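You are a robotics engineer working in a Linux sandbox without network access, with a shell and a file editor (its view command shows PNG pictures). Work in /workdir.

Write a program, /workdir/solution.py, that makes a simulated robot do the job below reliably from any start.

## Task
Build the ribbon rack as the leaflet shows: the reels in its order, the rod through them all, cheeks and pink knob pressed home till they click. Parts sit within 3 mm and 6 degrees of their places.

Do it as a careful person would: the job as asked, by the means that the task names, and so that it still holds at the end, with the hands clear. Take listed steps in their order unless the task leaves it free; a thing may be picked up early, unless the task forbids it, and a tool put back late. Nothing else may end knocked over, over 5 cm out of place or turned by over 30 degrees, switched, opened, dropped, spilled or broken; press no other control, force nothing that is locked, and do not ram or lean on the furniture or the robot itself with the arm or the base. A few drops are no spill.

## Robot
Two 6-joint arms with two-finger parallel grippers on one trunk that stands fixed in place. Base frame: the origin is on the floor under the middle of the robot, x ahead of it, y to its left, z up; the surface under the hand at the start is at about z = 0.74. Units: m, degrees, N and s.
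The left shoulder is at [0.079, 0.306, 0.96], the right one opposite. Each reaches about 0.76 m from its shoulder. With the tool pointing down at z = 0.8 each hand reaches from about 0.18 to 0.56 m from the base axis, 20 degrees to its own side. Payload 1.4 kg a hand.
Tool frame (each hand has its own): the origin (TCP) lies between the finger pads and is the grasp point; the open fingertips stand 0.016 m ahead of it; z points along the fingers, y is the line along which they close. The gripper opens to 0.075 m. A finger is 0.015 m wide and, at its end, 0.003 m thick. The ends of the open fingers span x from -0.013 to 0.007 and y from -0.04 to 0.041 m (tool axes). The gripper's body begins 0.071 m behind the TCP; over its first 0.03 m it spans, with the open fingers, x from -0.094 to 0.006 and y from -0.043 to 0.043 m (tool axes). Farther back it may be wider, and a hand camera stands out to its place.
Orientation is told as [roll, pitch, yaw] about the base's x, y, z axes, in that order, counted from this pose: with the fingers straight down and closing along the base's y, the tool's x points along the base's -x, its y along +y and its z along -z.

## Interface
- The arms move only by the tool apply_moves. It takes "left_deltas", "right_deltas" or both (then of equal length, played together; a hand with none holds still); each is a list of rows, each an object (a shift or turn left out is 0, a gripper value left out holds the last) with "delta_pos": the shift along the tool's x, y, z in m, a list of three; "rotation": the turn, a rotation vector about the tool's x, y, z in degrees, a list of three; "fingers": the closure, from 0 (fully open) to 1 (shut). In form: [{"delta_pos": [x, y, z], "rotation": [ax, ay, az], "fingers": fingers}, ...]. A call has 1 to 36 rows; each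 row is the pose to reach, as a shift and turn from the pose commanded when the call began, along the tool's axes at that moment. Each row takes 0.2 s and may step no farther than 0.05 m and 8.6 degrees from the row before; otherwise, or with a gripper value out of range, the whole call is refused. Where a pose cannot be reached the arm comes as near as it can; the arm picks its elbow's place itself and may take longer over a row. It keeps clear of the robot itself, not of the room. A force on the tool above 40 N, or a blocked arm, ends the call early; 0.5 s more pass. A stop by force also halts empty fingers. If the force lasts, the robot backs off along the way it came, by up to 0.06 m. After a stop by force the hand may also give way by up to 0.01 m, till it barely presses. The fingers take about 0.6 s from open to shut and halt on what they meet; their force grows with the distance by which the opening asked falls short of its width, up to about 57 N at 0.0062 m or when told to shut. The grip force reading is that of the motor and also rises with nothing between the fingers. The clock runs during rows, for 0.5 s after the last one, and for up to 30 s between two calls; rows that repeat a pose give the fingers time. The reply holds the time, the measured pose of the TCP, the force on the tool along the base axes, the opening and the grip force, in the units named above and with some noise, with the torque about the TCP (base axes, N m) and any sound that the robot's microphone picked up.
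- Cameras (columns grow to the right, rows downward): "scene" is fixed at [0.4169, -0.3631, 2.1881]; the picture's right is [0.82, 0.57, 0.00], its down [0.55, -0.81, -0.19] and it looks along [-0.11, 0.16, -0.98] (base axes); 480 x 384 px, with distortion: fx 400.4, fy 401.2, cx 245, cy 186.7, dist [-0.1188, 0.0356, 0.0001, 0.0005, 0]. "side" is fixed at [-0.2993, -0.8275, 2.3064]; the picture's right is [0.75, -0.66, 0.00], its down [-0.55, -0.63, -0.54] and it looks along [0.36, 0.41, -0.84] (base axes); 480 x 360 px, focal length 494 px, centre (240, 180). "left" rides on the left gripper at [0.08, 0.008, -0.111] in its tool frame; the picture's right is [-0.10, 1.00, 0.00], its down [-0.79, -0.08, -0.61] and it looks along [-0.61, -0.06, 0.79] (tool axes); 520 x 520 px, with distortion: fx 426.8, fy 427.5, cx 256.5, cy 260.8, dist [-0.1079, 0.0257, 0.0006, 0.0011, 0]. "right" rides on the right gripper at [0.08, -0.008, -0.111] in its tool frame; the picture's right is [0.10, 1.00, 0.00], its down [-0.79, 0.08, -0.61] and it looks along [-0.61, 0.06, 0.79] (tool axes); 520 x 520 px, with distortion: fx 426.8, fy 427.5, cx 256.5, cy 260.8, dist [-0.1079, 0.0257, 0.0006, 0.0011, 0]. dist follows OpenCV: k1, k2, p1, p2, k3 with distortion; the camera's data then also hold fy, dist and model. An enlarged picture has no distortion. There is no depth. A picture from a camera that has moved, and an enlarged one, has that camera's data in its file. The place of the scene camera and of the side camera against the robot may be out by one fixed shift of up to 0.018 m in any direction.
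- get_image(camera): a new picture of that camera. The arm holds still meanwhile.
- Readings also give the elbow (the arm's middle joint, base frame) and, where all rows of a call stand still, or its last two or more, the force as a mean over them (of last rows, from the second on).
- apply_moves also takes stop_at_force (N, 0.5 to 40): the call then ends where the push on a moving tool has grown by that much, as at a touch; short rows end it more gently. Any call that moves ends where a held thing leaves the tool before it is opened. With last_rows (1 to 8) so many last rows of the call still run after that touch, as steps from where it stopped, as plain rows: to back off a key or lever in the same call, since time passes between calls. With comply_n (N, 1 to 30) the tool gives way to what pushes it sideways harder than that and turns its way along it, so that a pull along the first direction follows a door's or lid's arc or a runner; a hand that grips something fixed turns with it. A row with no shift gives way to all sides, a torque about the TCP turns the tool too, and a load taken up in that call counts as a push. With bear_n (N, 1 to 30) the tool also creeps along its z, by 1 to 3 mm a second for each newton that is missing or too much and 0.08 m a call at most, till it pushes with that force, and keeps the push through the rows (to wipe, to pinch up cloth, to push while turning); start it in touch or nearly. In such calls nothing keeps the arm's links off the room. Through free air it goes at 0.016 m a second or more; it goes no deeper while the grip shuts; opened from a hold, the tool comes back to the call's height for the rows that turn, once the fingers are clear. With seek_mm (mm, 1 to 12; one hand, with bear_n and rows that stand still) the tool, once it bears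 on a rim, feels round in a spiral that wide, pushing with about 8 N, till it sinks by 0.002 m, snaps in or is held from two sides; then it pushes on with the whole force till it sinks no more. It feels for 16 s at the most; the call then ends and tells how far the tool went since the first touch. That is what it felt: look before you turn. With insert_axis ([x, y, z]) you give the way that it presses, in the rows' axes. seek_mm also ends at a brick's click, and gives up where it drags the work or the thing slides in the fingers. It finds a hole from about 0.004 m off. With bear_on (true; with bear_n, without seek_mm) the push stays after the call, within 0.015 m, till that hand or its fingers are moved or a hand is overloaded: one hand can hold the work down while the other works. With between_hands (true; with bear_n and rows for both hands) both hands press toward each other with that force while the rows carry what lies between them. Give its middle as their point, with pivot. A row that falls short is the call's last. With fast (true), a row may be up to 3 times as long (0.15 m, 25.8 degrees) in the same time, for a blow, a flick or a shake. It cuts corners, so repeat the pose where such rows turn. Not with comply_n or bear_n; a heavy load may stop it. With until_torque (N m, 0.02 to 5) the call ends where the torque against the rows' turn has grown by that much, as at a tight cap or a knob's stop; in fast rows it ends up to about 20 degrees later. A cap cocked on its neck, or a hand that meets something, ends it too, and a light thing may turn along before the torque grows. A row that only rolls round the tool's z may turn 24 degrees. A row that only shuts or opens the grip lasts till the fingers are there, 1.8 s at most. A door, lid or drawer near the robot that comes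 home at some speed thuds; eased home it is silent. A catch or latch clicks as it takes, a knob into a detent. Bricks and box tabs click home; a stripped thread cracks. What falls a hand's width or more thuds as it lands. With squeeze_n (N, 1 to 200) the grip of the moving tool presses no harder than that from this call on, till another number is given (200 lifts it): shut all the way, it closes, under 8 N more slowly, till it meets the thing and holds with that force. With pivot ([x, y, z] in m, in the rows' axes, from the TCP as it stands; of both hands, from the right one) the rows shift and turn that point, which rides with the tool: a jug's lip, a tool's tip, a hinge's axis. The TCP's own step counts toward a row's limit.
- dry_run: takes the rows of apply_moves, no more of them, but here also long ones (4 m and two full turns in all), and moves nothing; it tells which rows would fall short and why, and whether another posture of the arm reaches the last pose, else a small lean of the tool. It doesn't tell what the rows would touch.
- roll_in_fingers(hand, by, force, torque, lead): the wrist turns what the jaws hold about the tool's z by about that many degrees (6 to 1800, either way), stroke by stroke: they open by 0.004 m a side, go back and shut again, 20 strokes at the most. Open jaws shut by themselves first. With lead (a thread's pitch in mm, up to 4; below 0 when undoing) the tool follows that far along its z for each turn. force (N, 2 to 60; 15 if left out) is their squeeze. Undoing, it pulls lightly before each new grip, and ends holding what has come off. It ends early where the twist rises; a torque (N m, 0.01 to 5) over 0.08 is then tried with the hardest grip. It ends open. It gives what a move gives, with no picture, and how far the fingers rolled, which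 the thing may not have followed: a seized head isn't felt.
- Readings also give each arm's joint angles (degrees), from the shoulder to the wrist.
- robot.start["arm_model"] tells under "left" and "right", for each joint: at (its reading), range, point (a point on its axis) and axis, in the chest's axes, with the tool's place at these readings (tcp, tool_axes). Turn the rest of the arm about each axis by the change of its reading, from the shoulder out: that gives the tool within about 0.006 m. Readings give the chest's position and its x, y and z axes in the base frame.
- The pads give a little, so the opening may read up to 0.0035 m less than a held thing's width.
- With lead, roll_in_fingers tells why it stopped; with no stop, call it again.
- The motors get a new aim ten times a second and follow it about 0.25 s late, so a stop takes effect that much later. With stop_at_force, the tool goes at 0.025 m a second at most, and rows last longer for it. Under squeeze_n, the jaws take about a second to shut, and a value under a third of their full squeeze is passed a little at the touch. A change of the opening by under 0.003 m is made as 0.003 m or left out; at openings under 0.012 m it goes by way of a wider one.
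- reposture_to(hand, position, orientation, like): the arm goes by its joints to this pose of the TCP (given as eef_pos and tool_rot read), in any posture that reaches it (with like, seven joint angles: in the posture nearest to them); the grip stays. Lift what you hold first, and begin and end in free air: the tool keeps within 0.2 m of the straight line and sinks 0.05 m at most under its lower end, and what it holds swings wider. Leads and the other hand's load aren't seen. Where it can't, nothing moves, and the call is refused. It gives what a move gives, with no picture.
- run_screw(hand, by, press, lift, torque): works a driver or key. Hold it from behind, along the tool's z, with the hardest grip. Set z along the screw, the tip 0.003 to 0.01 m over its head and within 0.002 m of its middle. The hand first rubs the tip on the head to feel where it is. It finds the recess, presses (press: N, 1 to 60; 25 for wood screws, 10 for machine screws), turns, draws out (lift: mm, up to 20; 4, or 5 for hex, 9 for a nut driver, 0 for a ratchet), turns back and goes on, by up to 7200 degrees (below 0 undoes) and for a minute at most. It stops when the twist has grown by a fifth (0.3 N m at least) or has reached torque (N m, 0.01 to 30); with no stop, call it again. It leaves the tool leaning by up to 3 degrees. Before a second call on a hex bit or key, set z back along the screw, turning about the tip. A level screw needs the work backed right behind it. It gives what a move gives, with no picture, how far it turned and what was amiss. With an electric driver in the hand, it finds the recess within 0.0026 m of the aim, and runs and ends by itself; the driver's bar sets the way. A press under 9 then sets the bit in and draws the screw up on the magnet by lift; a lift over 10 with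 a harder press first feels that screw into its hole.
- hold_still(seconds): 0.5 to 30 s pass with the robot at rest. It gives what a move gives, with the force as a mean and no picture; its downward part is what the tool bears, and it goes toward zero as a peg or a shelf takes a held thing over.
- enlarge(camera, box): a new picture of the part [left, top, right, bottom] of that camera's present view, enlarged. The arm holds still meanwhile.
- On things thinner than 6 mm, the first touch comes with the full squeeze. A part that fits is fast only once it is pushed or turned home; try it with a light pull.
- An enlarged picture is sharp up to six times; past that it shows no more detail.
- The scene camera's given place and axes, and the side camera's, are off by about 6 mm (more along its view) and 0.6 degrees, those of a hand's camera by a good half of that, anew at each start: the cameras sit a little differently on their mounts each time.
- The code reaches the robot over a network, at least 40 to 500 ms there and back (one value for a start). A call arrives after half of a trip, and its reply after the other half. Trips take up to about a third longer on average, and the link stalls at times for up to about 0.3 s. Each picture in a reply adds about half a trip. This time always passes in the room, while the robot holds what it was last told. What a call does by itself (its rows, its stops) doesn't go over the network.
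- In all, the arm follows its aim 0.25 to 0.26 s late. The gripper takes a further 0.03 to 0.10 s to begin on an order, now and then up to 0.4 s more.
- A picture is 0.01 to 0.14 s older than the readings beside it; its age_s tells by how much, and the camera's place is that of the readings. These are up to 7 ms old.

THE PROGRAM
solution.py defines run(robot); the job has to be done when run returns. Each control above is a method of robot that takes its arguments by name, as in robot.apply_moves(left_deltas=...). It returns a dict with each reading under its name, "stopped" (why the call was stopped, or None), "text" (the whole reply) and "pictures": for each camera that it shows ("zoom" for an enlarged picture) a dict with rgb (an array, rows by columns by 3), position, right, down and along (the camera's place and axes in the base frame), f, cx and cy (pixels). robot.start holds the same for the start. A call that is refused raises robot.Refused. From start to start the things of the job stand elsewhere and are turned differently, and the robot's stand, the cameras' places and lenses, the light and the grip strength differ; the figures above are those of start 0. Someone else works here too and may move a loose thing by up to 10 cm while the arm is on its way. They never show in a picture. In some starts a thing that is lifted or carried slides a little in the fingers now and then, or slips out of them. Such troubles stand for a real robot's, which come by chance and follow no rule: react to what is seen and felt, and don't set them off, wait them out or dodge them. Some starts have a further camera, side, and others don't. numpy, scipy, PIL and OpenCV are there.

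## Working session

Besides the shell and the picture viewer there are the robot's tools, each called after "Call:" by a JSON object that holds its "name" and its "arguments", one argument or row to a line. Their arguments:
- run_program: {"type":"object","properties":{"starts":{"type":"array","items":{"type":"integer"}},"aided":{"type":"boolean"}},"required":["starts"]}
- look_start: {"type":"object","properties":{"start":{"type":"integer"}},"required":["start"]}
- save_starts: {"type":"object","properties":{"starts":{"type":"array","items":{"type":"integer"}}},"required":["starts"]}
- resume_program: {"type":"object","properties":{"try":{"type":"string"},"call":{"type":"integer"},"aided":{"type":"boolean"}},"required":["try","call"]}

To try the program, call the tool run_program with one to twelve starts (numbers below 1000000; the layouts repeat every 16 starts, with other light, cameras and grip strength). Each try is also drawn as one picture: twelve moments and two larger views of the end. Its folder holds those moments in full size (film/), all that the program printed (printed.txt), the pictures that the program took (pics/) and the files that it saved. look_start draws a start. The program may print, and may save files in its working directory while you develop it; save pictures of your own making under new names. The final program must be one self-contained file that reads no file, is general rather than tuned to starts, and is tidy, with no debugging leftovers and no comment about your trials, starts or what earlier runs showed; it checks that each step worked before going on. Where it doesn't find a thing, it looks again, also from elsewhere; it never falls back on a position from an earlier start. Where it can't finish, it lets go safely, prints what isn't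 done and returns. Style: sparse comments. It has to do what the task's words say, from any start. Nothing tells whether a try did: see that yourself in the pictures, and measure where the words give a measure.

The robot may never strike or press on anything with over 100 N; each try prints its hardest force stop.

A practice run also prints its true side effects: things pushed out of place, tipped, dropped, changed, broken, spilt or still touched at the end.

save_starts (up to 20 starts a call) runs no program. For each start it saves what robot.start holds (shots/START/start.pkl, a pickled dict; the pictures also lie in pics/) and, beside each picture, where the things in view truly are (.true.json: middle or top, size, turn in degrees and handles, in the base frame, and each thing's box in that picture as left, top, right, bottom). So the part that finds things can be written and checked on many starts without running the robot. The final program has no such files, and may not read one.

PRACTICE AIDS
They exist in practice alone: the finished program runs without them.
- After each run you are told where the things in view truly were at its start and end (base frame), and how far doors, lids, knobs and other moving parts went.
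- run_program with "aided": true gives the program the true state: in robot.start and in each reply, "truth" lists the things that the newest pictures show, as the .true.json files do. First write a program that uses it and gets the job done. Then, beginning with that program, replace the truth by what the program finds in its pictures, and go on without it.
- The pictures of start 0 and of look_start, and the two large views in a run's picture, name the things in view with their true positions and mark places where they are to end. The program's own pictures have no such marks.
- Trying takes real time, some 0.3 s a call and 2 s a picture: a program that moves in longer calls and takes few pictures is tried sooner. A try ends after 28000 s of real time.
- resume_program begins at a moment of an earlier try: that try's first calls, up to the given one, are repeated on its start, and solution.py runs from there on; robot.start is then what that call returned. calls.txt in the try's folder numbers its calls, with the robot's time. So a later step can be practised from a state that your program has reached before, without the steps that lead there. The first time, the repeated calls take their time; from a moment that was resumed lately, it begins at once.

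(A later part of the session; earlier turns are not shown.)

View /workdir/pics/m.png

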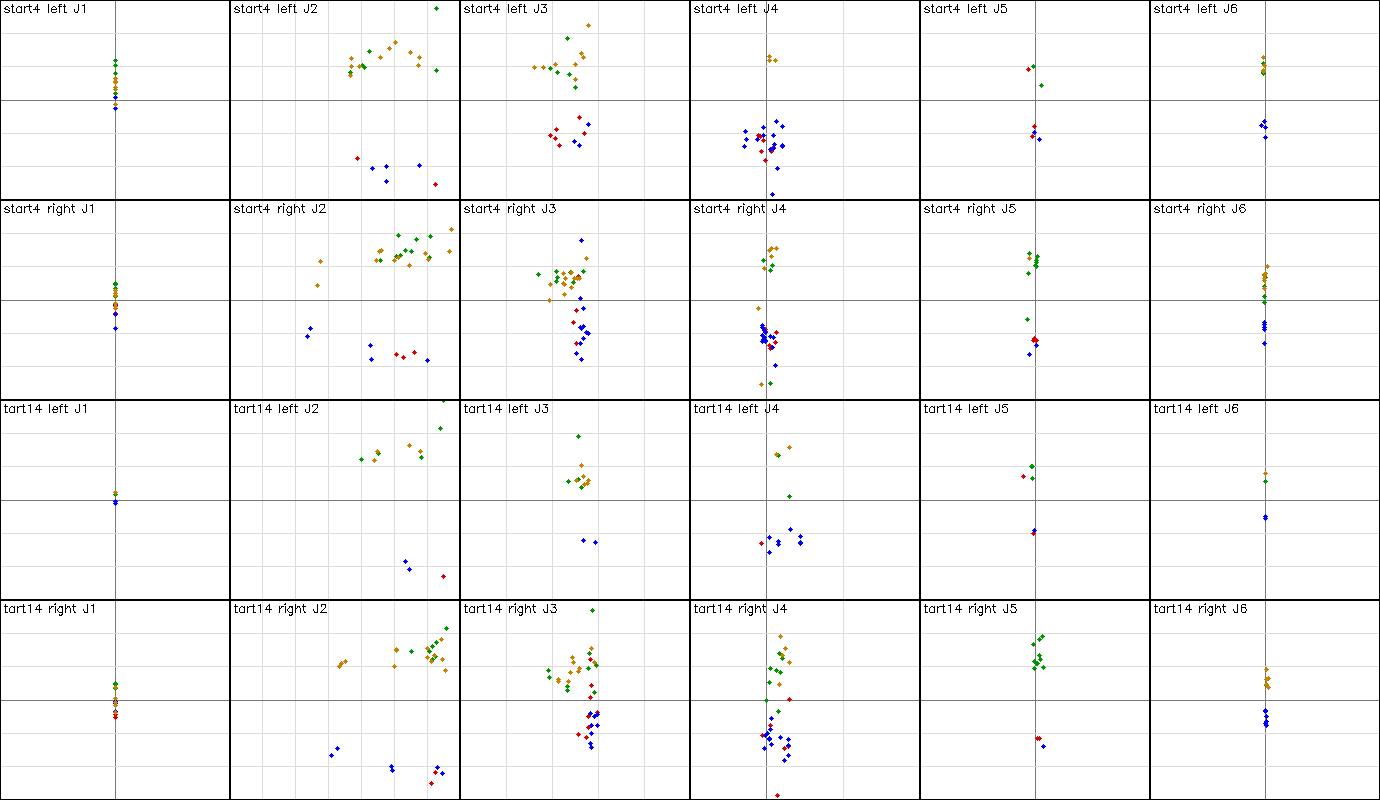

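```bash
cd /workdir/dev; wc -l *.py; cat mk.sh; cat o.sh; cat geo.py shapes.py
```

```text
   180 arm.py
   254 cell.py
    43 dbg.py
    23 e1.py
    30 e2.py
    18 e3.py
    18 e4.py
    22 e5.py
    38 e6.py
    32 e7.py
    44 e8.py
    52 find.py
    87 fing.py
    40 fr.py
   137 geo.py
   227 job.py
    56 kin.py
    39 lib0.py
     7 mod0.py
    32 off.py
    79 par.py
    27 reach.py
    50 rec.py
   112 room.py
   141 see.py
    86 shapes.py
    20 t1.py
    13 t10.py
     8 t11.py
    13 t12.py
     5 t13.py
    22 t14.py
     9 t15.py
    21 t16.py
    13 t2.py
     7 t20.py
    13 t3.py
    15 t4.py
    15 t5.py
    26 t6.py
     9 t7.py
    26 t8.py
    16 t9.py
    52 tools.py
   167 world.py
  2344 total
#!/bin/bash
# mk.sh [extra files]: debug build; mk.sh final: clean build
cd /workdir/dev; F="geo.py shapes.py see.py kin.py world.py find.py arm.py room.py cell.py job.py"
if [ "$1" = final ]; then cat $F | grep -v '#dbg$' > ../solution.py; else cat $F dbg.py "$@" > ../solution.py; fi
python3 -m py_compile ../solution.py
#!/bin/bash
# o.sh RUN [start]: short log
for d in /workdir/runs/$1_start${2:-*}; do echo "== $d"; grep -v '  ~' $d/out.txt | sed 's/ \+/ /g;s/\[ /[/g;s/-0\. /0. /g' | cut -c1-${W:-150}; done
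from functools import lru_cache

import numpy as np
import cv2
from scipy.spatial import ConvexHull
from scipy.spatial.transform import Rotation

MM = 0.001
DEG = np.pi / 180
X, Y, Z = np.eye(3)


# ---------------------------------------------------------------- geometry

def unit(v):
    return np.asarray(v, float) / np.linalg.norm(v)


def turn(vector):
    return cv2.Rodrigues(np.asarray(vector, float))[0]


def turn_of(matrix):
    return Rotation.from_matrix(matrix[:3, :3]).as_rotvec()


def pose(position=(0, 0, 0), rotation=None):
    T = np.eye(4)
    T[:3, 3] = position
    if rotation is not None:
        T[:3, :3] = rotation
    return T


def inv(T):
    return pose(-T[:3, :3].T @ T[:3, 3], T[:3, :3].T)


def apply(T, points):
    return np.asarray(points, float) @ T[:3, :3].T + T[:3, 3]


def spin(axis, degrees):
    return pose(rotation=turn(unit(axis) * degrees * DEG))


def flat(x, y, yaw, z=0.0):
    return pose((x, y, z), turn(Z * yaw))


def yaw_of(T):
    return np.arctan2(T[1, 0] - T[0, 1], T[0, 0] + T[1, 1])


def nudge(step):
    return pose(step[:3], turn(step[3:]))


def gap_of(A, B):
    """Shift and turn from pose A to pose B, along A's axes."""
    D = inv(A) @ B
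    return np.r_[D[:3, 3], turn_of(D)]


def adjoint(T):
    R = T[:3, :3]
    return np.block([[R, np.cross(T[:3, 3], R.T).T], [np.zeros((3, 3)), R]])


def at(x=0.0, y=0.0, z=0.0):
    return pose(np.array([x, y, z]) * MM)


def square_up(matrix):
    U, _, V = np.linalg.svd(matrix)
    return U @ V


class Solid:
    """A convex piece of one material, less any convex holes."""

    def __init__(self, points, material, holes=(), tracked=True):
        self.points = np.asarray(points, float) * MM
        self.material, self.holes, self.tracked = material, holes, tracked
        hull = ConvexHull(self.points)
        planes = hull.equations
        self.planes = planes[np.unique(planes.round(5) + 0.0, axis=0, return_index=True)[1]]
        ends, normals = [], []
        for i, (corners, around) in enumerate(zip(hull.simplices, hull.neighbors)):
            for k, j in enumerate(around):
                if j > i and planes[i, :3] @ planes[j, :3] < 0.9999:
                    ends.append(self.points[np.delete(corners, k)])
                    normals.append([planes[i, :3], planes[j, :3]])
        self.ends, self.normals = np.array(ends), np.array(normals)
        self.sharp = (self.normals[:, 0] * self.normals[:, 1]).sum(1) < 0.85
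        self.centre = (self.points.min(0) + self.points.max(0)) / 2
        self.radius = np.linalg.norm(self.points - self.centre, axis=1).max()

    def span(self, eye, rays):
        rate = rays @ self.planes[:, :3].T
        rate[np.abs(rate) < 1e-12] = 1e-12
        t = -(self.planes[:, :3] @ eye + self.planes[:, 3]) / rate
        enter, leave = np.where(rate < 0, t, -np.inf), np.where(rate > 0, t, np.inf)
        return enter.max(1), leave.min(1), self.planes[enter.argmax(1), :3], self.planes[leave.argmin(1), :3]

    def cast(self, eye, rays):
        near, far, normal, _ = self.span(eye, rays)
        for hole in self.holes:
            h_near, h_far, _, h_normal = hole.span(eye, rays)
            inside = (h_near <= near + 1e-6) & (near < h_far)
            near = np.where(inside, h_far, near)
            normal = np.where(inside[:, None], -h_normal, normal)
        return np.where((near < far - 1e-6) & (near > 0), near, np.inf), normal

    def outline(self, eye):
        facing = ((eye - self.ends[:, :1]) * self.normals).sum(2) > 0
        keep = np.where(self.sharp, facing.any(1), facing[:, 0] != facing[:, 1])
        return np.concatenate([self.ends[keep]] + [h.ends[h.sharp] for h in self.holes])


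def box(x, y, z):
    return [(a, b, c) for a in x for b in y for c in z]


def slab(profile, y):
    """An x-z profile drawn out along y."""
    return [(a, b, c) for a, c in profile for b in y]


def lathe(profile, sides=32):
    """A profile of (y, radius) turned about y."""
    angles = np.arange(sides) * 2 * np.pi / sides
    return [(r * np.cos(a), y, r * np.sin(a)) for y, r in profile for a in angles]


def both(half):
    return -half, half
# ---------------------------------------------------------------- the kit, in mm
# Axes of the base and the boards: x away from the robot, y to the left, z up from the table.
# Every part has its origin on the rod's axis, which is its y.

COLOURS = {'table': (185, 168, 135), 'felt': (92, 100, 110), 'pine': (200, 160, 105), 'walnut': (115, 75, 52),
           'ruler': (215, 195, 100), 'pink': (200, 85, 115), 'card': (200, 195, 180), 'hand': (48, 48, 48),
           'red': (175, 40, 42), 'yellow': (205, 160, 35), 'green': (55, 130, 65), 'blue': (50, 100, 175),
           'purple': (115, 60, 150), 'unknown': (170, 160, 140), 'masked': (128, 128, 128)}
MATERIALS = list(COLOURS)
TONES = np.log(np.array(list(COLOURS.values())) + 8.0)

TABLE_Z = 0.74
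ORDER = ['red', 'yellow', 'green', 'blue', 'purple']
AXIS_Z, SLOT_Y, PITCH = 51, 89, 33.9
CRADLES = {'red': (60, -75), 'purple': (60, 0), 'green': (60, 75), 'yellow': (-60, -40), 'blue': (-60, 40)}


def shifted(points, x=0, y=0, z=0):
    return np.array(points, float) + [x, y, z]


def bore(y0, y1, radius, material):
    return Solid(lathe([(min(y0, y1) - 0.001, radius), (max(y0, y1) + 0.001, radius)], 20), material)


def base_solids():
    slots = [Solid(box(both(13.3), (s * 83.7, s * 94.3), (7, 20.001)), 'walnut') for s in (-1, 1)]
    wedges = [slab([(s * 7.7, 20), (s * 21, 30.8), (s * 25.2, 30.8), (s * 25.2, 20)], both(83.4)) for s in (-1, 1)]
    dividers = [shifted(box(both(20), both(1.5), (20, 39)), y=k * PITCH) for k in (-1.5, -0.5, 0.5, 1.5)]
    return [Solid(box(both(55), both(115), (3, 20)), 'walnut', slots),
            Solid(box((-51, -37), both(101.5), (20, 20.2)), 'ruler')] + [Solid(p, 'walnut') for p in wedges + dividers]


def board_solids():
    return [Solid(box(both(135), both(135), (0, 8)), 'pine'), Solid(box(both(130), both(130), (8, 8.3)), 'felt')]


def frame_board_solids():
    slots = [Solid(shifted(box(both(13.8), both(5.8), (9, 22.301)), 60, y), 'walnut') for y in (-50, 50)]
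    return board_solids() + [Solid(box((30, 90), both(85), (8, 22.3)), 'walnut', slots),
                             Solid(box((-25, 1), (-75, -45), (8, 16)), 'walnut', tracked=False)] + \
        [Solid(shifted(box(both(10), both(5), (8, 32)), -90, y), 'walnut') for y in (-75, 60)]


def reel_board_solids():
    solids = board_solids()
    for x, y in CRADLES.values():
        for s in (-1, 1):
            solids += [Solid(shifted(box(both(23), (s * 15.5, s * 18.7), (8, 26)), x, y), 'walnut'),
                       Solid(shifted(box((s * 17, s * 25), both(15.5), (8, 18)), x, y), 'walnut', tracked=False)]
    return solids


def cheek_solids():
    arc = [(24 * np.cos(a), 21 * np.sin(a)) for a in np.linspace(0, np.pi, 11)]
    return [Solid(slab(arc + [(-24, -31), (24, -31)], both(4.9)), 'pine', [bore(-4.9, 4.9, 6, 'pine')]),
            Solid(box(both(13), both(4.9), (-43, -31)), 'pine')]


def reel_solids(colour):
    def disc(y0, y1, radius, material, hole):
        return Solid(lathe([(y0, radius), (y1, radius)]), material, [bore(y0, y1, hole, material)])
    return [disc(-13.4, 13.4, 25.5, colour, 8)] + \
        [solid for s in (-1, 1) for solid in (disc(s * 13.4, s * 15, 26, 'card', 8), disc(s * 15, s * 15.1, 21, colour, 12.5))]


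def rod_solids():
    return [Solid(lathe([(-216.5, 2), (-207.5, 5), (-10.5, 5)], 20), 'pine'),
            Solid(lathe([(-10.5, 10.5), (-9, 12), (7.5, 12), (10.5, 9)], 24), 'pine')]


def knob_solids():
    return [Solid(lathe([(-12, 9.6), (-9.5, 12), (9.5, 12), (12, 9.6)], 24), 'pink', [bore(-5, 12, 5.5, 'pink')])]


@lru_cache(maxsize=None)
def hand_solids(gap, mirror):
    """The gripper in its tool frame; only the fingers' outlines are exact."""
    rings = [box((-6.2, 5.8), (0, 2.8), (16,)), box((-26.2, 5.9), (0, 7.5), (-10.8,)),
             box((-72, 6.4), (5, 23.5), (-50.6,)), box((-86.7, 6.6), (4.6, 24.7), (-61.5,))]
    fingers = [Solid(shifted(a + b, y=gap / 2) * [1, s, 1], 'hand') for s in (-1, 1) for a, b in zip(rings, rings[1:])]
    return fingers + [Solid(shifted(box((-20, 4.6), (-35.1, 24.7), (-69, -61.9)), y=gap / 2) * [1, mirror, 1], 'hand'),
                      Solid(box((-94, -2.2), both(48), (-90, -69)), 'hand', tracked=False),
                      Solid(box((-80, -8), both(36), (-200, -90)), 'masked', tracked=False)]
```

```bash
cd /workdir/dev; cat see.py kin.py world.py
```

```text
# ---------------------------------------------------------------- seeing

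class View:
    """A picture with its lens; T is the camera's place as the robot reports it."""

    def __init__(self, picture, camera=None):
        self.camera = camera
        self.rgb = np.asarray(picture['rgb'])
        self.height, self.width = self.rgb.shape[:2]
        self.f = np.array([picture['f'], picture.get('fy', picture['f'])], float)
        self.c = np.array([picture['cx'], picture['cy']], float) - 0.5
        self.dist = np.array(picture.get('dist', np.zeros(5)), float)
        self.T = pose(picture['position'], square_up(np.array([picture[k] for k in ('right', 'down', 'along')]).T))
        self.smooth = cv2.GaussianBlur(self.rgb.astype(np.float32), (0, 0), 0.8)

    def project(self, points):
        """Pixels of points given in the camera's frame."""
        x, y = np.moveaxis(points[..., :2] / np.maximum(points[..., 2:], 1e-3), -1, 0)
        k1, k2, p1, p2, _ = self.dist
        r2 = np.minimum(x * x + y * y, 1.5)
        gain = 1 + k1 * r2 + k2 * r2 * r2
        return np.stack([x * gain + 2 * p1 * x * y + p2 * (r2 + 2 * x * x),
                         y * gain + 2 * p2 * x * y + p1 * (r2 + 2 * y * y)], -1) * self.f + self.c

    def rays(self, pixels):
        pixels = np.asarray(pixels, float)
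        points = np.concatenate([(pixels - self.c) / self.f, np.ones(pixels.shape[:-1] + (1,))], -1)
        for _ in range(6):
            points[..., :2] += (pixels - self.project(points)) / self.f
        return points / np.linalg.norm(points, axis=-1, keepdims=True)

    def inside(self, pixels, margin=0):
        return ((pixels >= margin) & (pixels <= np.array([self.width, self.height]) - 1 - margin)).all(-1)

    def colours(self, pixels):
        grid = pixels.reshape(len(pixels), -1, 2).astype(np.float32)
        found = cv2.remap(self.smooth, grid[..., 0], grid[..., 1], cv2.INTER_LINEAR, borderMode=cv2.BORDER_REPLICATE)
        return found.reshape(pixels.shape[:-1] + (3,))


def cast(bodies, rays):
    """Depth, normal and material met by rays; bodies are (solids, pose in the camera's frame)."""
    depth, normals = np.full(len(rays), np.inf), np.zeros((len(rays), 3))
    material = np.full(len(rays), MATERIALS.index('unknown'))
    for solids, T in bodies:
        eye, local = inv(T)[:3, 3], rays @ T[:3, :3]
        for solid in solids:
            to = solid.centre - eye
            near = np.flatnonzero(to @ to - (local @ to) ** 2 < solid.radius ** 2)
            if len(near):
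                t, normal = solid.cast(eye, local[near])
                first = t < depth[near]
                hit = near[first]
                depth[hit], normals[hit] = t[first], normal[first] @ T[:3, :3].T
                material[hit] = MATERIALS.index(solid.material)
    return depth, normals, material


def likeness(before, after, change, vague):
    """How much the steps between two colours are like the expected ones, from 0 to 1; one row for each edge point."""
    step = np.log((after + 8) / (before + 8))
    size = np.sqrt(np.einsum('nkc,nkc->nk', step, step))
    match = np.einsum('nkc,nc->nk', step, change.astype(np.float32)) / np.maximum(size, 1e-6)
    size = size * np.where(vague[:, None], 0.7, np.clip((match - 0.1) / 0.6, 0, 1))
    return size ** 2 / (size ** 2 + 0.14 ** 2)


def offset_slopes(view, points, normals):
    n = normals * view.f
    return np.c_[n, -(n * points[:, :2]).sum(1) / points[:, 2]] / points[:, 2:]


class Edges:
    """Points on the edges of one body that should show in a view, with the change of colour across each."""

    def __init__(self, view, solids, T, others, up, spacing=5):
        self.view = view
        eye = inv(T)[:3, 3]
        ends = np.concatenate([s.outline(eye) for s in solids if s.tracked])
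        seen = apply(T, ends)
        ahead = (seen[..., 2] > 0.01).any(1)
        ends, seen = ends[ahead], seen[ahead]
        length = np.linalg.norm(np.cross(seen[:, 0], seen[:, 1]), axis=1) / (seen.mean(1) ** 2).sum(1) * view.f[0]
        total = np.cumsum(np.minimum(length, 4000))
        marks = np.arange(spacing / 2, total[-1] if len(total) else 0, spacing)
        index = np.searchsorted(total, marks)
        part = (total[index] - marks) / np.minimum(length, 4000)[index]
        tangent = ends[index, 1] - ends[index, 0]
        points = ends[index, 0] + tangent * part[:, None]
        seen = apply(T, points)
        keep = view.inside(view.project(seen), -40) & (seen[:, 2] > 0.02)
        self.points, self.tangent, seen = points[keep], tangent[keep], seen[keep]
        pixels, normal = self.place(T)
        reach = np.linalg.norm(seen, axis=1)
        sides = view.rays(pixels + np.array([-0.3, 0.3, -2.5, 2.5])[:, None, None] * normal)
        depth, normals, material = (a.reshape(4, len(pixels), *a.shape[1:])
                                    for a in cast([(solids, T)] + others, sides.reshape(-1, 3)))
        shade = np.log(0.62 + 0.38 * normals @ up)
        tone = TONES[material] + shade[..., None]
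        slack = 0.3 * MM + 2.5 * reach / view.f[0]
        keep = (np.abs(depth[:2] - reach) < slack).any(0) & (depth[:2] > reach - 3 * slack).all(0)
        keep &= (material[0] != material[1]) | ((normals[0] * normals[1]).sum(1) < 0.85)
        plain = TONES[material]
        keep &= (np.linalg.norm(plain[:2] - plain[2:], axis=2) <= 0.4 * np.linalg.norm(plain[0] - plain[1], axis=1)).all(0)
        keep &= (material != MATERIALS.index('masked')).all(0)
        change = tone[1] - tone[0]
        size = np.linalg.norm(change, axis=1)
        vague = (material[:2] == MATERIALS.index('unknown')).any(0) | (size < 0.25)
        self.points, self.tangent = self.points[keep], self.tangent[keep]
        self.change = (change / np.maximum(size, 1e-6)[:, None])[keep]
        self.vague = vague[keep]
        self.weight = np.where(material[0] != material[1], 1.0, 0.6)[keep]

    def place(self, T):
        pixels = self.view.project(apply(T, self.points))
        along = self.view.project(apply(T, self.points + 0.01 * self.tangent)) - pixels
        along /= np.maximum(np.linalg.norm(along, axis=1, keepdims=True), 1e-9)
        return pixels, along[:, ::-1] * [-1, 1]

    def match(self, T, reach):
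        """For each point: its pixel, its normal, the offset to the nearest fitting edge and that edge's worth."""
        pixels, normal = self.place(T)
        steps = np.arange(-reach - 2, reach + 3)
        line = pixels[:, None] + steps[None, :, None] * normal[:, None]
        side = 1.2 * normal[:, None, ::-1] * [-1, 1]
        colours = sum(self.view.colours(line + k * side) for k in (-1, 0, 1)) / 3
        slope = np.linalg.norm(colours[:, 2:] - colours[:, :-2], axis=2)
        worth = likeness(colours[:, :-4], colours[:, 4:], self.change, self.vague)
        left, middle, right = slope[:, :-2], slope[:, 1:-1], slope[:, 2:]
        worth = worth * ((middle >= left) & (middle >= right) & self.view.inside(line[:, 2:-2], 2))
        best = (worth * middle ** 0.5 * np.exp(-(steps[2:-2] / (1.1 * reach)) ** 2)).argmax(1)
        a, b, c, worth = (v[np.arange(len(best)), best] for v in (left, middle, right, worth))
        offset = best - reach + np.clip(0.5 * (c - a) / np.maximum(2 * b - a - c, 1e-6), -0.5, 0.5)
        return pixels, normal, offset, worth

    def slopes(self, T, normal):
        """Change of each point's offset with a small shift and turn of the body."""
        across = offset_slopes(self.view, apply(T, self.points), normal) @ T[:3, :3]
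        return np.c_[across, np.cross(self.points, across)]


# ---------------------------------------------------------------- the arm's geometry

JOINTS = [0, 1, 3, 4, 5, 6]
DOWNWARD = np.diag([-1.0, 1.0, -1.0])


class Chain:
    def __init__(self, model, chest):
        self.rest = np.radians(model['at'])[JOINTS]
        self.limits = np.radians(model['range'])[JOINTS]
        self.points = apply(chest, np.array(model['point'])[JOINTS])
        self.axes = np.array([chest[:3, :3] @ unit(model['axis'][j]) for j in JOINTS])
        self.tool = chest @ pose(model['tcp'], square_up(np.array(model['tool_axes']).T))
        tool, axes, points = self.frames(np.radians([0, 0, 0, 0, 90, 0]))
        wrist = np.r_[points[5, :2], points[4, 2]]
        self.wrist = apply(inv(tool), wrist)
        self.senses = np.sign([axes[0, 2], axes[4, 0], axes[5, 2]])
        self.pillar = points[0]
        self.links = np.diff(np.vstack([points[:4], wrist]), axis=0) @ (Z + 1j * X)

    def frames(self, q):
        R, t, axes, points = np.eye(3), np.zeros(3), np.empty((6, 3)), np.empty((6, 3))
        for j in range(6):
            axes[j], points[j] = R @ self.axes[j], R @ self.points[j] + t
            R = R @ turn(self.axes[j] * (q[j] - self.rest[j]))
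            t = points[j] - R @ self.points[j]
        return pose(t, R) @ self.tool, axes, points

    def forward(self, q):
        return self.frames(q)[0]

    def jacobian(self, q):
        T, axes, points = self.frames(q)
        return np.cross(axes, T[:3, 3] - points).T

    def solve(self, goal):
        q = self.postures(goal)
        return 2 * q - self.postures(self.forward(q))

    def postures(self, goals):
        """Joint angles for many poses at once, elbow up. Out of reach, the elbow comes out straight."""
        wrist = goals[..., :3, :3] @ self.wrist + goals[..., :3, 3] - self.pillar
        heading = np.arctan2(wrist[..., 1], wrist[..., 0])
        c, s = np.cos(heading)[..., None], np.sin(heading)[..., None]
        ahead, aside = c * goals[..., 0, :3] + s * goals[..., 1, :3], c * goals[..., 1, :3] - s * goals[..., 0, :3]
        pitch = np.arctan2(ahead[..., 2], goals[..., 2, 2]) % (2 * np.pi)
        shoulder, upper, fore, last = self.links
        span = wrist[..., 2] + 1j * np.hypot(wrist[..., 0], wrist[..., 1]) - shoulder - last * np.exp(1j * pitch)
        bend = np.arccos(np.clip((abs(span) ** 2 - abs(upper) ** 2 - abs(fore) ** 2) / abs(2 * upper * fore), -1, 1))
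        elbow = bend - np.angle(fore / upper)
        lift = np.angle(span / (upper + fore * np.exp(1j * elbow)))
        return np.stack([self.senses[0] * heading, lift, elbow, pitch - lift - elbow,
                         np.pi / 2 - self.senses[1] * np.arcsin(np.clip(aside[..., 2], -1, 1)),
                         self.senses[2] * np.arctan2(aside[..., 0], aside[..., 1])], -1)
# ---------------------------------------------------------------- what is where

def doubt(mm, degrees):
    return np.r_[np.broadcast_to(mm, 3) * MM, np.broadcast_to(degrees, 3) * DEG]


def upright(mm, degrees):
    return doubt((mm, mm, 0), (0, 0, degrees))


def round_part(mm, degrees):
    return doubt(mm, (degrees, 0, degrees))


class Thing:
    """A pose on a parent. Its six errors are part of the world's one Kalman filter."""

    def __init__(self, world, name, solids=(), parent=None, local=None, errors=np.zeros(6)):
        self.world, self.name, self.solids, self.parent = world, name, solids, parent
        self.local = pose() if local is None else local
        self.slot = slice(6 * len(world.things), 6 * len(world.things) + 6)
        self.support = None
        world.things.append(self)
        world.P = np.pad(world.P, (0, 6))
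        self.loosen(errors)

    @property
    def T(self):
        return self.parent.T @ self.local if self.parent else self.local

    def on(self, other):
        return inv(other.T) @ self.T

    def children(self):
        return [t for t in self.world.things if t.parent is self and t.solids]

    def motion(self):
        M = self.parent.motion() if self.parent else np.zeros((6, len(self.world.P)))
        M[:, self.slot] += adjoint(self.T)
        return M

    def motion_on(self, other):
        return adjoint(inv(self.T)) @ (self.motion() - other.motion())

    def shift(self, step):
        self.local = self.local @ nudge(step)

    def loosen(self, errors, in_parent=False):
        root = (adjoint(inv(self.local)) if in_parent else np.eye(6)) * errors
        self.world.P[self.slot, self.slot] += root @ root.T

    def put(self, parent, local, errors):
        self.parent, self.local = parent, local
        self.world.P[self.slot], self.world.P[:, self.slot] = 0, 0
        self.loosen(errors)

    def pass_to(self, parent, errors):
        A = np.eye(len(self.world.P))
        A[self.slot] = self.motion_on(parent)
        self.world.P = A @ self.world.P @ A.T
        self.parent, self.local = parent, self.on(parent)
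        self.loosen(errors)


class World:
    def __init__(self):
        self.things, self.P = [], np.zeros((0, 0))
        self.random = np.random.default_rng(0)
        self.table = Thing(self, 'table', [Solid(box(both(1500), both(1500), (-30, 0)), 'table', tracked=False)],
                           local=pose(Z * TABLE_Z), errors=doubt((0, 0, 4), 0))

    def shift(self, step):
        for thing in self.things:
            thing.shift(step[thing.slot])

    def update(self, H, g):
        damp = np.linalg.inv(np.eye(len(H)) + self.P @ H)
        self.shift(damp @ self.P @ g)
        self.P = damp @ self.P
        self.P = (self.P + self.P.T) / 2

    def edges(self, view, thing, spacing=5):
        to_view = inv(view.camera.T)
        others = [(t.solids, to_view @ t.T) for t in self.things if t is not thing and t.solids]
        return Edges(view, thing.solids, to_view @ thing.T, others, to_view[:3, 2], spacing)

    def search(self, view, edges):
        """Tries many states that the filter still allows and returns the step to the one that fits best."""
        values, vectors = np.linalg.eigh(self.P)
        root = vectors * np.sqrt(np.maximum(values, 0))
        points, normals, moves, marks = [], [], [], []
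        for thing, e in edges.items():
            T = thing.on(view.camera)
            G = adjoint(T) @ thing.motion_on(view.camera) @ root
            points.append(apply(T, e.points))
            normals.append(e.place(T)[1])
            moves.append(G[:3] + np.cross(G[3:].T, points[-1][:, None]).transpose(0, 2, 1))
            marks.append(np.c_[e.change, e.vague, e.weight])
        some = self.random.permutation(sum(map(len, points)))[:260]
        points, normals, moves, marks = (np.concatenate(a)[some] for a in (points, normals, moves, marks))
        across = np.einsum('ni,nik->nk', offset_slopes(view, points, normals), moves)
        _, spread, ways = np.linalg.svd(across / np.sqrt(len(points)), full_matrices=False)
        count = min(8, (spread > 0.8).sum())
        if spread[0] < 1.5:
            return np.zeros(len(root))
        spread, ways = spread[:count], ways[:count]
        moves = (moves @ ways.T).astype(np.float32)
        best, width = np.zeros((1, count)), 1.5 * spread[0]
        while width > 1:
            scatter = np.minimum(1.5, width / spread)
            tries = self.random.normal(size=(int(np.clip(400 * np.sqrt(width), 500, 2500)), count)) * scatter
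            tries = np.vstack([best, tries + best[self.random.integers(len(best), size=len(tries))]])
            pixels = view.project(points[:, None].astype(np.float32) + (moves @ tries.T.astype(np.float32)).transpose(0, 2, 1))
            side = np.clip(width / 3, 1.5, 7) * normals[:, None]
            score = likeness(view.colours(pixels - side), view.colours(pixels + side), marks[:, :3], marks[:, 3] > 0)
            score = np.where(view.inside(pixels), score, 0.2)
            score = np.average(score, 0, marks[:, 4] * (1 - 0.6 * marks[:, 3])) - 0.002 * (tries ** 2).sum(1)
            best, width = tries[np.argsort(-score)[:12]], width / 2.5
        return root @ ways.T @ best[0]

    def measure(self, view, edges, reach):
        H, g = np.zeros_like(self.P), np.zeros(len(self.P))
        floor = np.diag(doubt(0.12, 0.1) ** 2)
        for thing, e in edges.items():
            T = thing.on(view.camera)
            _, normal, offset, worth = e.match(T, reach)
            J = e.slopes(T, normal)
            w = worth * e.weight / (1 + (offset / (0.3 * reach)) ** 2) / (0.4 * reach) ** 2
            A = J.T @ (J * w[:, None])
            soft, G = np.linalg.inv(np.eye(6) + A @ floor), thing.motion_on(view.camera)
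            H += G.T @ soft @ A @ G
            g += G.T @ soft @ J.T @ (w * offset)
        return H, g

    def track(self, view, group):
        """Fits a group of things to a picture. Each gets the share of its edges found, or None if it is out of view."""
        def visible(spacing):
            found = {t: self.edges(view, t, spacing) for t in group}
            return {t: e for t, e in found.items() if len(e.points) * spacing > 30}

        for thing in group:
            thing.support = None
        edges = visible(7)
        if not edges:
            return
        total = self.search(view, edges)
        self.shift(total)
        for reaches in ((7, 5, 4), (3, 2, 2)):
            edges = visible(4)
            for reach in reaches:
                H, g = self.measure(view, edges, reach)
                step = np.linalg.solve(np.eye(len(H)) + self.P @ H, self.P @ (g + H @ total)) - total
                self.shift(step)
                total = total + step
        for thing, e in edges.items():
            _, _, offset, worth = e.match(thing.on(view.camera), 2)
            clear = e.weight * np.where(e.vague, 0.1, 1) * view.inside(e.place(thing.on(view.camera))[0], 4)
            if clear.sum() > 8:
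                thing.support = np.average((np.abs(offset) < 1.5) & (worth > 0.25), weights=clear)
        H, g = self.measure(view, {t: e for t, e in edges.items() if (t.support or 0) > FOUND}, 2)
        self.shift(-total)
        self.update(H, g + H @ total)


FOUND = 0.45
```

```bash
cd /workdir/dev; cat find.py arm.py
```

```text
# ---------------------------------------------------------------- finding things anywhere on the table

CELL = 3 * MM
AREA = np.array([[0.05, 0.95], [-0.85, 0.85]])


def plan_view(view, height):
    """The picture as seen from straight above, rows along x and columns along y."""
    x, y = np.meshgrid(np.arange(*AREA[0], CELL), np.arange(*AREA[1], CELL), indexing='ij')
    seen = apply(inv(view.camera.T), np.stack([x, y, np.full_like(x, height)], -1))
    pixels = view.project(seen)
    return np.log(view.colours(pixels) + 8), view.inside(pixels) & (seen[..., 2] > 0.03)


def portrait(things, half):
    """The first of some things and the rest on it, drawn from above on the table."""
    steps = np.arange(-half, half + 1) * CELL
    x, y = np.meshgrid(steps, steps, indexing='ij')
    rays = np.stack([x.ravel(), y.ravel(), np.full(x.size, -5.0)], -1)
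    bodies = [(t.solids, pose(-5 * Z) @ t.on(things[0])) for t in things]
    depth, _, material = cast(bodies, rays / np.linalg.norm(rays, axis=1, keepdims=True))
    material[np.isinf(depth)] = MATERIALS.index('table')
    return TONES[material].reshape(x.shape + (3,)).astype(np.float32), np.isfinite(depth).reshape(x.shape)


def candidates(view, thing, yaws, count=3):
    """Likely places of a thing that lies flat on the table, the best first."""
    top, known = plan_view(view, thing.world.table.T[2, 3] + 0.018)
    half = int(max(np.linalg.norm(s.points[:, :2], axis=1).max() for s in thing.solids) / CELL) + 5
    drawn, mask = portrait([thing] + thing.children(), half)
    drawn, mask = cv2.GaussianBlur(drawn, (0, 0), 1.2), cv2.dilate(mask.astype(np.uint8), np.ones((11, 11), np.uint8))
    top = cv2.copyMakeBorder(np.where(known[..., None], top, np.median(top[known], 0)), *[half] * 4, cv2.BORDER_REPLICATE)
    # Hue counts for more than brightness, which shadows change.
    top, drawn = (np.ascontiguousarray(a - 0.6 * a.mean(2, keepdims=True), np.float32) for a in (top, drawn))
    scores = []
    for yaw in yaws:
        M = cv2.getRotationMatrix2D((half, half), yaw, 1)
        turned, inside = (cv2.warpAffine(a, M, mask.shape) for a in (drawn, mask))
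        inside = inside.astype(np.float32)
        turned = (turned - turned[inside > 0].mean(0)) * inside[..., None]
        sums = cv2.filter2D(np.dstack([top, (top ** 2).sum(2)]), -1, inside)[half:-half, half:-half]
        energy = sums[..., 3] - (sums[..., :3] ** 2).sum(2) / inside.sum()
        own = (turned ** 2).sum()
        scores.append(cv2.matchTemplate(top, turned, cv2.TM_CCORR) / np.sqrt(own * np.maximum(energy, 0.3 * own)))
    scores, found = np.array(scores), []
    for _ in range(count):
        k, i, j = np.unravel_index(scores.argmax(), scores.shape)
        found.append((scores[k, i, j], flat(AREA[0, 0] + i * CELL, AREA[1, 0] + j * CELL, yaws[k] * DEG)))
        scores[:, max(i - 10, 0):i + 11, max(j - 10, 0):j + 11] = -1
    return found




# ---------------------------------------------------------------- moving soft arms

FRICTION = np.radians([0.42, 1.3, 1.05, 1.15, 1.08, 0.75])
STIFFNESS = np.array([80.0, 80, 80, 10, 10, 10])
OPENING = 75


class Setback(Exception):
    """A step that did not work out."""


class Hand(Thing):
    """The true joint angles are q + offset. A moving joint trails its aim by sag + way * FRICTION."""

    def __init__(self, world, side, start):
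        self.chain = Chain(start['arm_model'][side], pose(start['chest position']))
        self.sign = 1 if side == 'left' else -1
        self.q = np.radians(start[side + '_joint angles'])[JOINTS]
        self.offset, self.sag, self.way = np.zeros((3, 6))
        self.held = None
        super().__init__(world, side, errors=np.radians([1.3, 1.3, 1.3, 1.8, 1.8, 2.5]))
        self.read(start)
        self.aim = self.q.copy()
        self.mount = inv(self.chain.forward(self.q)) @ View(start['pictures'][side]).T
        self.camera = Thing(world, side, parent=self, local=self.mount, errors=doubt((2.3, 2.3, 4), 0.22))

    @property
    def T(self):
        return self.chain.forward(self.q + self.offset)

    def motion(self):
        _, axes, points = self.chain.frames(self.q + self.offset)
        M = np.zeros((6, len(self.world.P)))
        M[:, self.slot] = np.vstack([np.cross(points, axes).T, axes.T])
        return M

    def shift(self, step):
        self.offset = self.offset + step

    def note(self, reading):
        q = self.chain.solve(reading)
        self.loosen(0.3 * DEG * np.sqrt(min(1, np.abs(q - self.q).max() / (15 * DEG))) * np.ones(6))
        self.q = q

    def read(self, reply):
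        rotation = Rotation.from_euler('xyz', reply[self.name + '_tool_rot'], degrees=True).as_matrix() @ DOWNWARD
        self.note(pose(reply[self.name + '_eef_pos'], rotation))
        self.gap = reply[self.name + '_finger_gap'] / MM
        self.solids = hand_solids(round(self.gap * 2) / 2, self.sign)

    def room(self, q):
        """Degrees left to the nearest limit; the elbow is kept well bent."""
        room = np.minimum(q - self.chain.limits[:, 0], self.chain.limits[:, 1] - q) / DEG
        return np.minimum(room.min(-1), (q[..., 2] / DEG - 24) / 2)

    def strain(self, goals):
        room = self.room(self.chain.postures(goals) - self.offset)
        return np.where(room > 5, (np.maximum(18 - room, 0) / 8) ** 2, np.inf)

    def nearest(self, goals):
        low, high = self.chain.limits.T + np.radians([[2.5, 2.5, 24, 2.5, 2.5, 2.5], [-2.5] * 6])
        return np.clip(self.chain.postures(goals) - self.offset, low, high)

    def line(self, start, goal, step):
        """Joint readings that lead from the readings start to the goal in a straight line."""
        here = self.chain.forward(start + self.offset)
        gap = gap_of(here, goal)
        count = int(max(np.linalg.norm(gap[:3]) / (step * MM), np.linalg.norm(gap[3:]) / (min(6, 0.6 * step) * DEG))) + 1
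        path = self.nearest(np.array([here @ nudge(gap * k / count) for k in range(1, count + 1)]))
        return list(path + start + self.offset - self.chain.postures(here))

    def aims(self, path):
        """Aims that lead each joint along a path by as much as its friction holds it back."""
        way = np.clip((self.aim - self.q - self.sag) / FRICTION, -1, 1)
        path, aims = [self.q] + list(path), []
        for k in range(1, len(path)):
            ahead = path[min(k + 1, len(path) - 1)] - path[k - 1]
            way = np.where(np.abs(ahead) > 0.1 * DEG, np.sign(ahead), way)
            aims.append(path[k] + self.sag + way * FRICTION)
        self.way = way
        return aims

    def give(self, force):
        """How far the aim must lie beyond the joints for the tool to push with this force."""
        return force @ self.chain.jacobian(self.q + self.offset) / STIFFNESS

    def rows(self, aims):
        origin = self.chain.forward(self.aim)
        gaps = [gap_of(origin, self.chain.forward(aim)) for aim in aims]
        return [{'delta_pos': gap[:3].tolist(), 'rotation': np.degrees(gap[3:]).tolist()} for gap in gaps]

    def stride(self, a, b):
        gap = gap_of(self.chain.forward(a), self.chain.forward(b))
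        return max(np.linalg.norm(gap[:3]) / 0.045, np.linalg.norm(gap[3:]) / (7.8 * DEG))


class Rig:
    def __init__(self, robot):
        self.robot, self.world = robot, World()
        self.left, self.right = self.hands = [Hand(self.world, side, robot.start) for side in ('left', 'right')]
        self.fixed = []
        for name in ('scene', 'side'):
            if name in robot.start['pictures']:
                camera = Thing(self.world, name, local=View(robot.start['pictures'][name]).T, errors=doubt(11, 0.5))
                camera.overview = View(robot.start['pictures'][name], camera)
                self.fixed.append(camera)
        self.clicks = 0

    def picture(self, camera, region=None):
        if region is None:
            view = View(self.robot.get_image(camera=camera.name)['pictures'][camera.name], camera)
        else:
            view = View(self.robot.enlarge(camera=camera.name, box=[int(b) for b in region])['pictures']['zoom'], camera)
        if camera.parent:
            camera.parent.note(view.T @ inv(camera.parent.mount))
        return view

    def play(self, plans, rest=3, gap=None):
        """Plays lists of joint aims, one for each hand; gap is the opening to ask of their fingers."""
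        count = max(len(aims) for aims in plans.values())
        plans = {hand: [hand.aim] + list(aims) + [aims[-1]] * (count - len(aims) + rest) for hand, aims in plans.items()}
        rows = {hand: [] for hand in plans}
        for k in range(count + rest):
            parts = int(max(hand.stride(*aims[k:k + 2]) for hand, aims in plans.items())) + 1
            for hand, aims in plans.items():
                rows[hand] += list(np.linspace(aims[k], aims[k + 1], parts + 1)[1:])
        fingers = {} if gap is None else {'fingers': float(np.clip(1 - gap / OPENING, 0, 1))}
        for first in range(0, max(map(len, rows.values())), 36):
            deltas = {}
            for hand, aims in rows.items():
                aims = np.clip(aims[first:first + 36], *(hand.chain.limits + [0.5 * DEG, -0.5 * DEG]).T)
                deltas[hand.name + '_deltas'] = [dict(row, **fingers) for row in hand.rows(aims)]
                hand.aim = aims[-1]
            reply = self.robot.apply_moves(**deltas)
            self.clicks += any(line.startswith('heard') and ('snap' in line or 'click' in line)
                               for line in reply['text'].splitlines())
            for hand in self.hands:
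                hand.read(reply)
            if reply['stopped'] or 'out of reach' in reply['text']:
                for hand in plans:
                    self.reset(hand, reply)
                raise Setback(reply['stopped'] or 'a pose was out of reach')

    def reset(self, hand, reply):
        """After a stop the robot's aim is unknown; this sets it to where the hand is."""
        hand.aim = hand.q.copy()
        try:
            hand.read(self.robot.reposture_to(hand=hand.name, position=list(reply[hand.name + '_eef_pos']),
                                              orientation=list(reply[hand.name + '_tool_rot']),
                                              like=list(reply[hand.name + '_joint angles'])))
        except self.robot.Refused:
            pass

    def follow(self, paths, **options):
        """Takes hands along joint paths through free air, and learns how far they sag."""
        starts = {hand: ([hand.q] + path)[-4:][0] for hand, path in paths.items()}
        self.play({hand: hand.aims(path) for hand, path in paths.items()}, **options)
        for hand, start in starts.items():
            moved = np.abs(hand.q - start) > 0.5 * DEG
            hand.sag += np.where(moved, 0.3, 0) * np.clip(hand.aim - hand.q - hand.sag - hand.way * FRICTION, -DEG, DEG)

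    def move(self, hand, goal, step, **options):
        self.follow({hand: hand.line(hand.q, goal, step)}, **options)

    def feed(self, hand, stages, step, **options):
        """Leads a hand through stages of (pose, force to push with), in touch with the work."""
        path, forces = [hand.q], [np.zeros(3)]
        for goal, force in stages:
            leg = hand.line(path[-1], goal, step)
            path += leg
            forces += list(np.linspace(forces[-1], force, len(leg) + 1)[1:])
        self.play({hand: hand.aims(path[1:]) + hand.give(np.array(forces[1:]))}, **options)

    def relax(self, *hands):
        self.play({hand: np.linspace(hand.aim, hand.q + hand.sag, 4)[1:] for hand in hands}, rest=0)

    def set_gap(self, hand, gap):
        self.play({hand: [hand.aim]}, rest=2, gap=gap)
```

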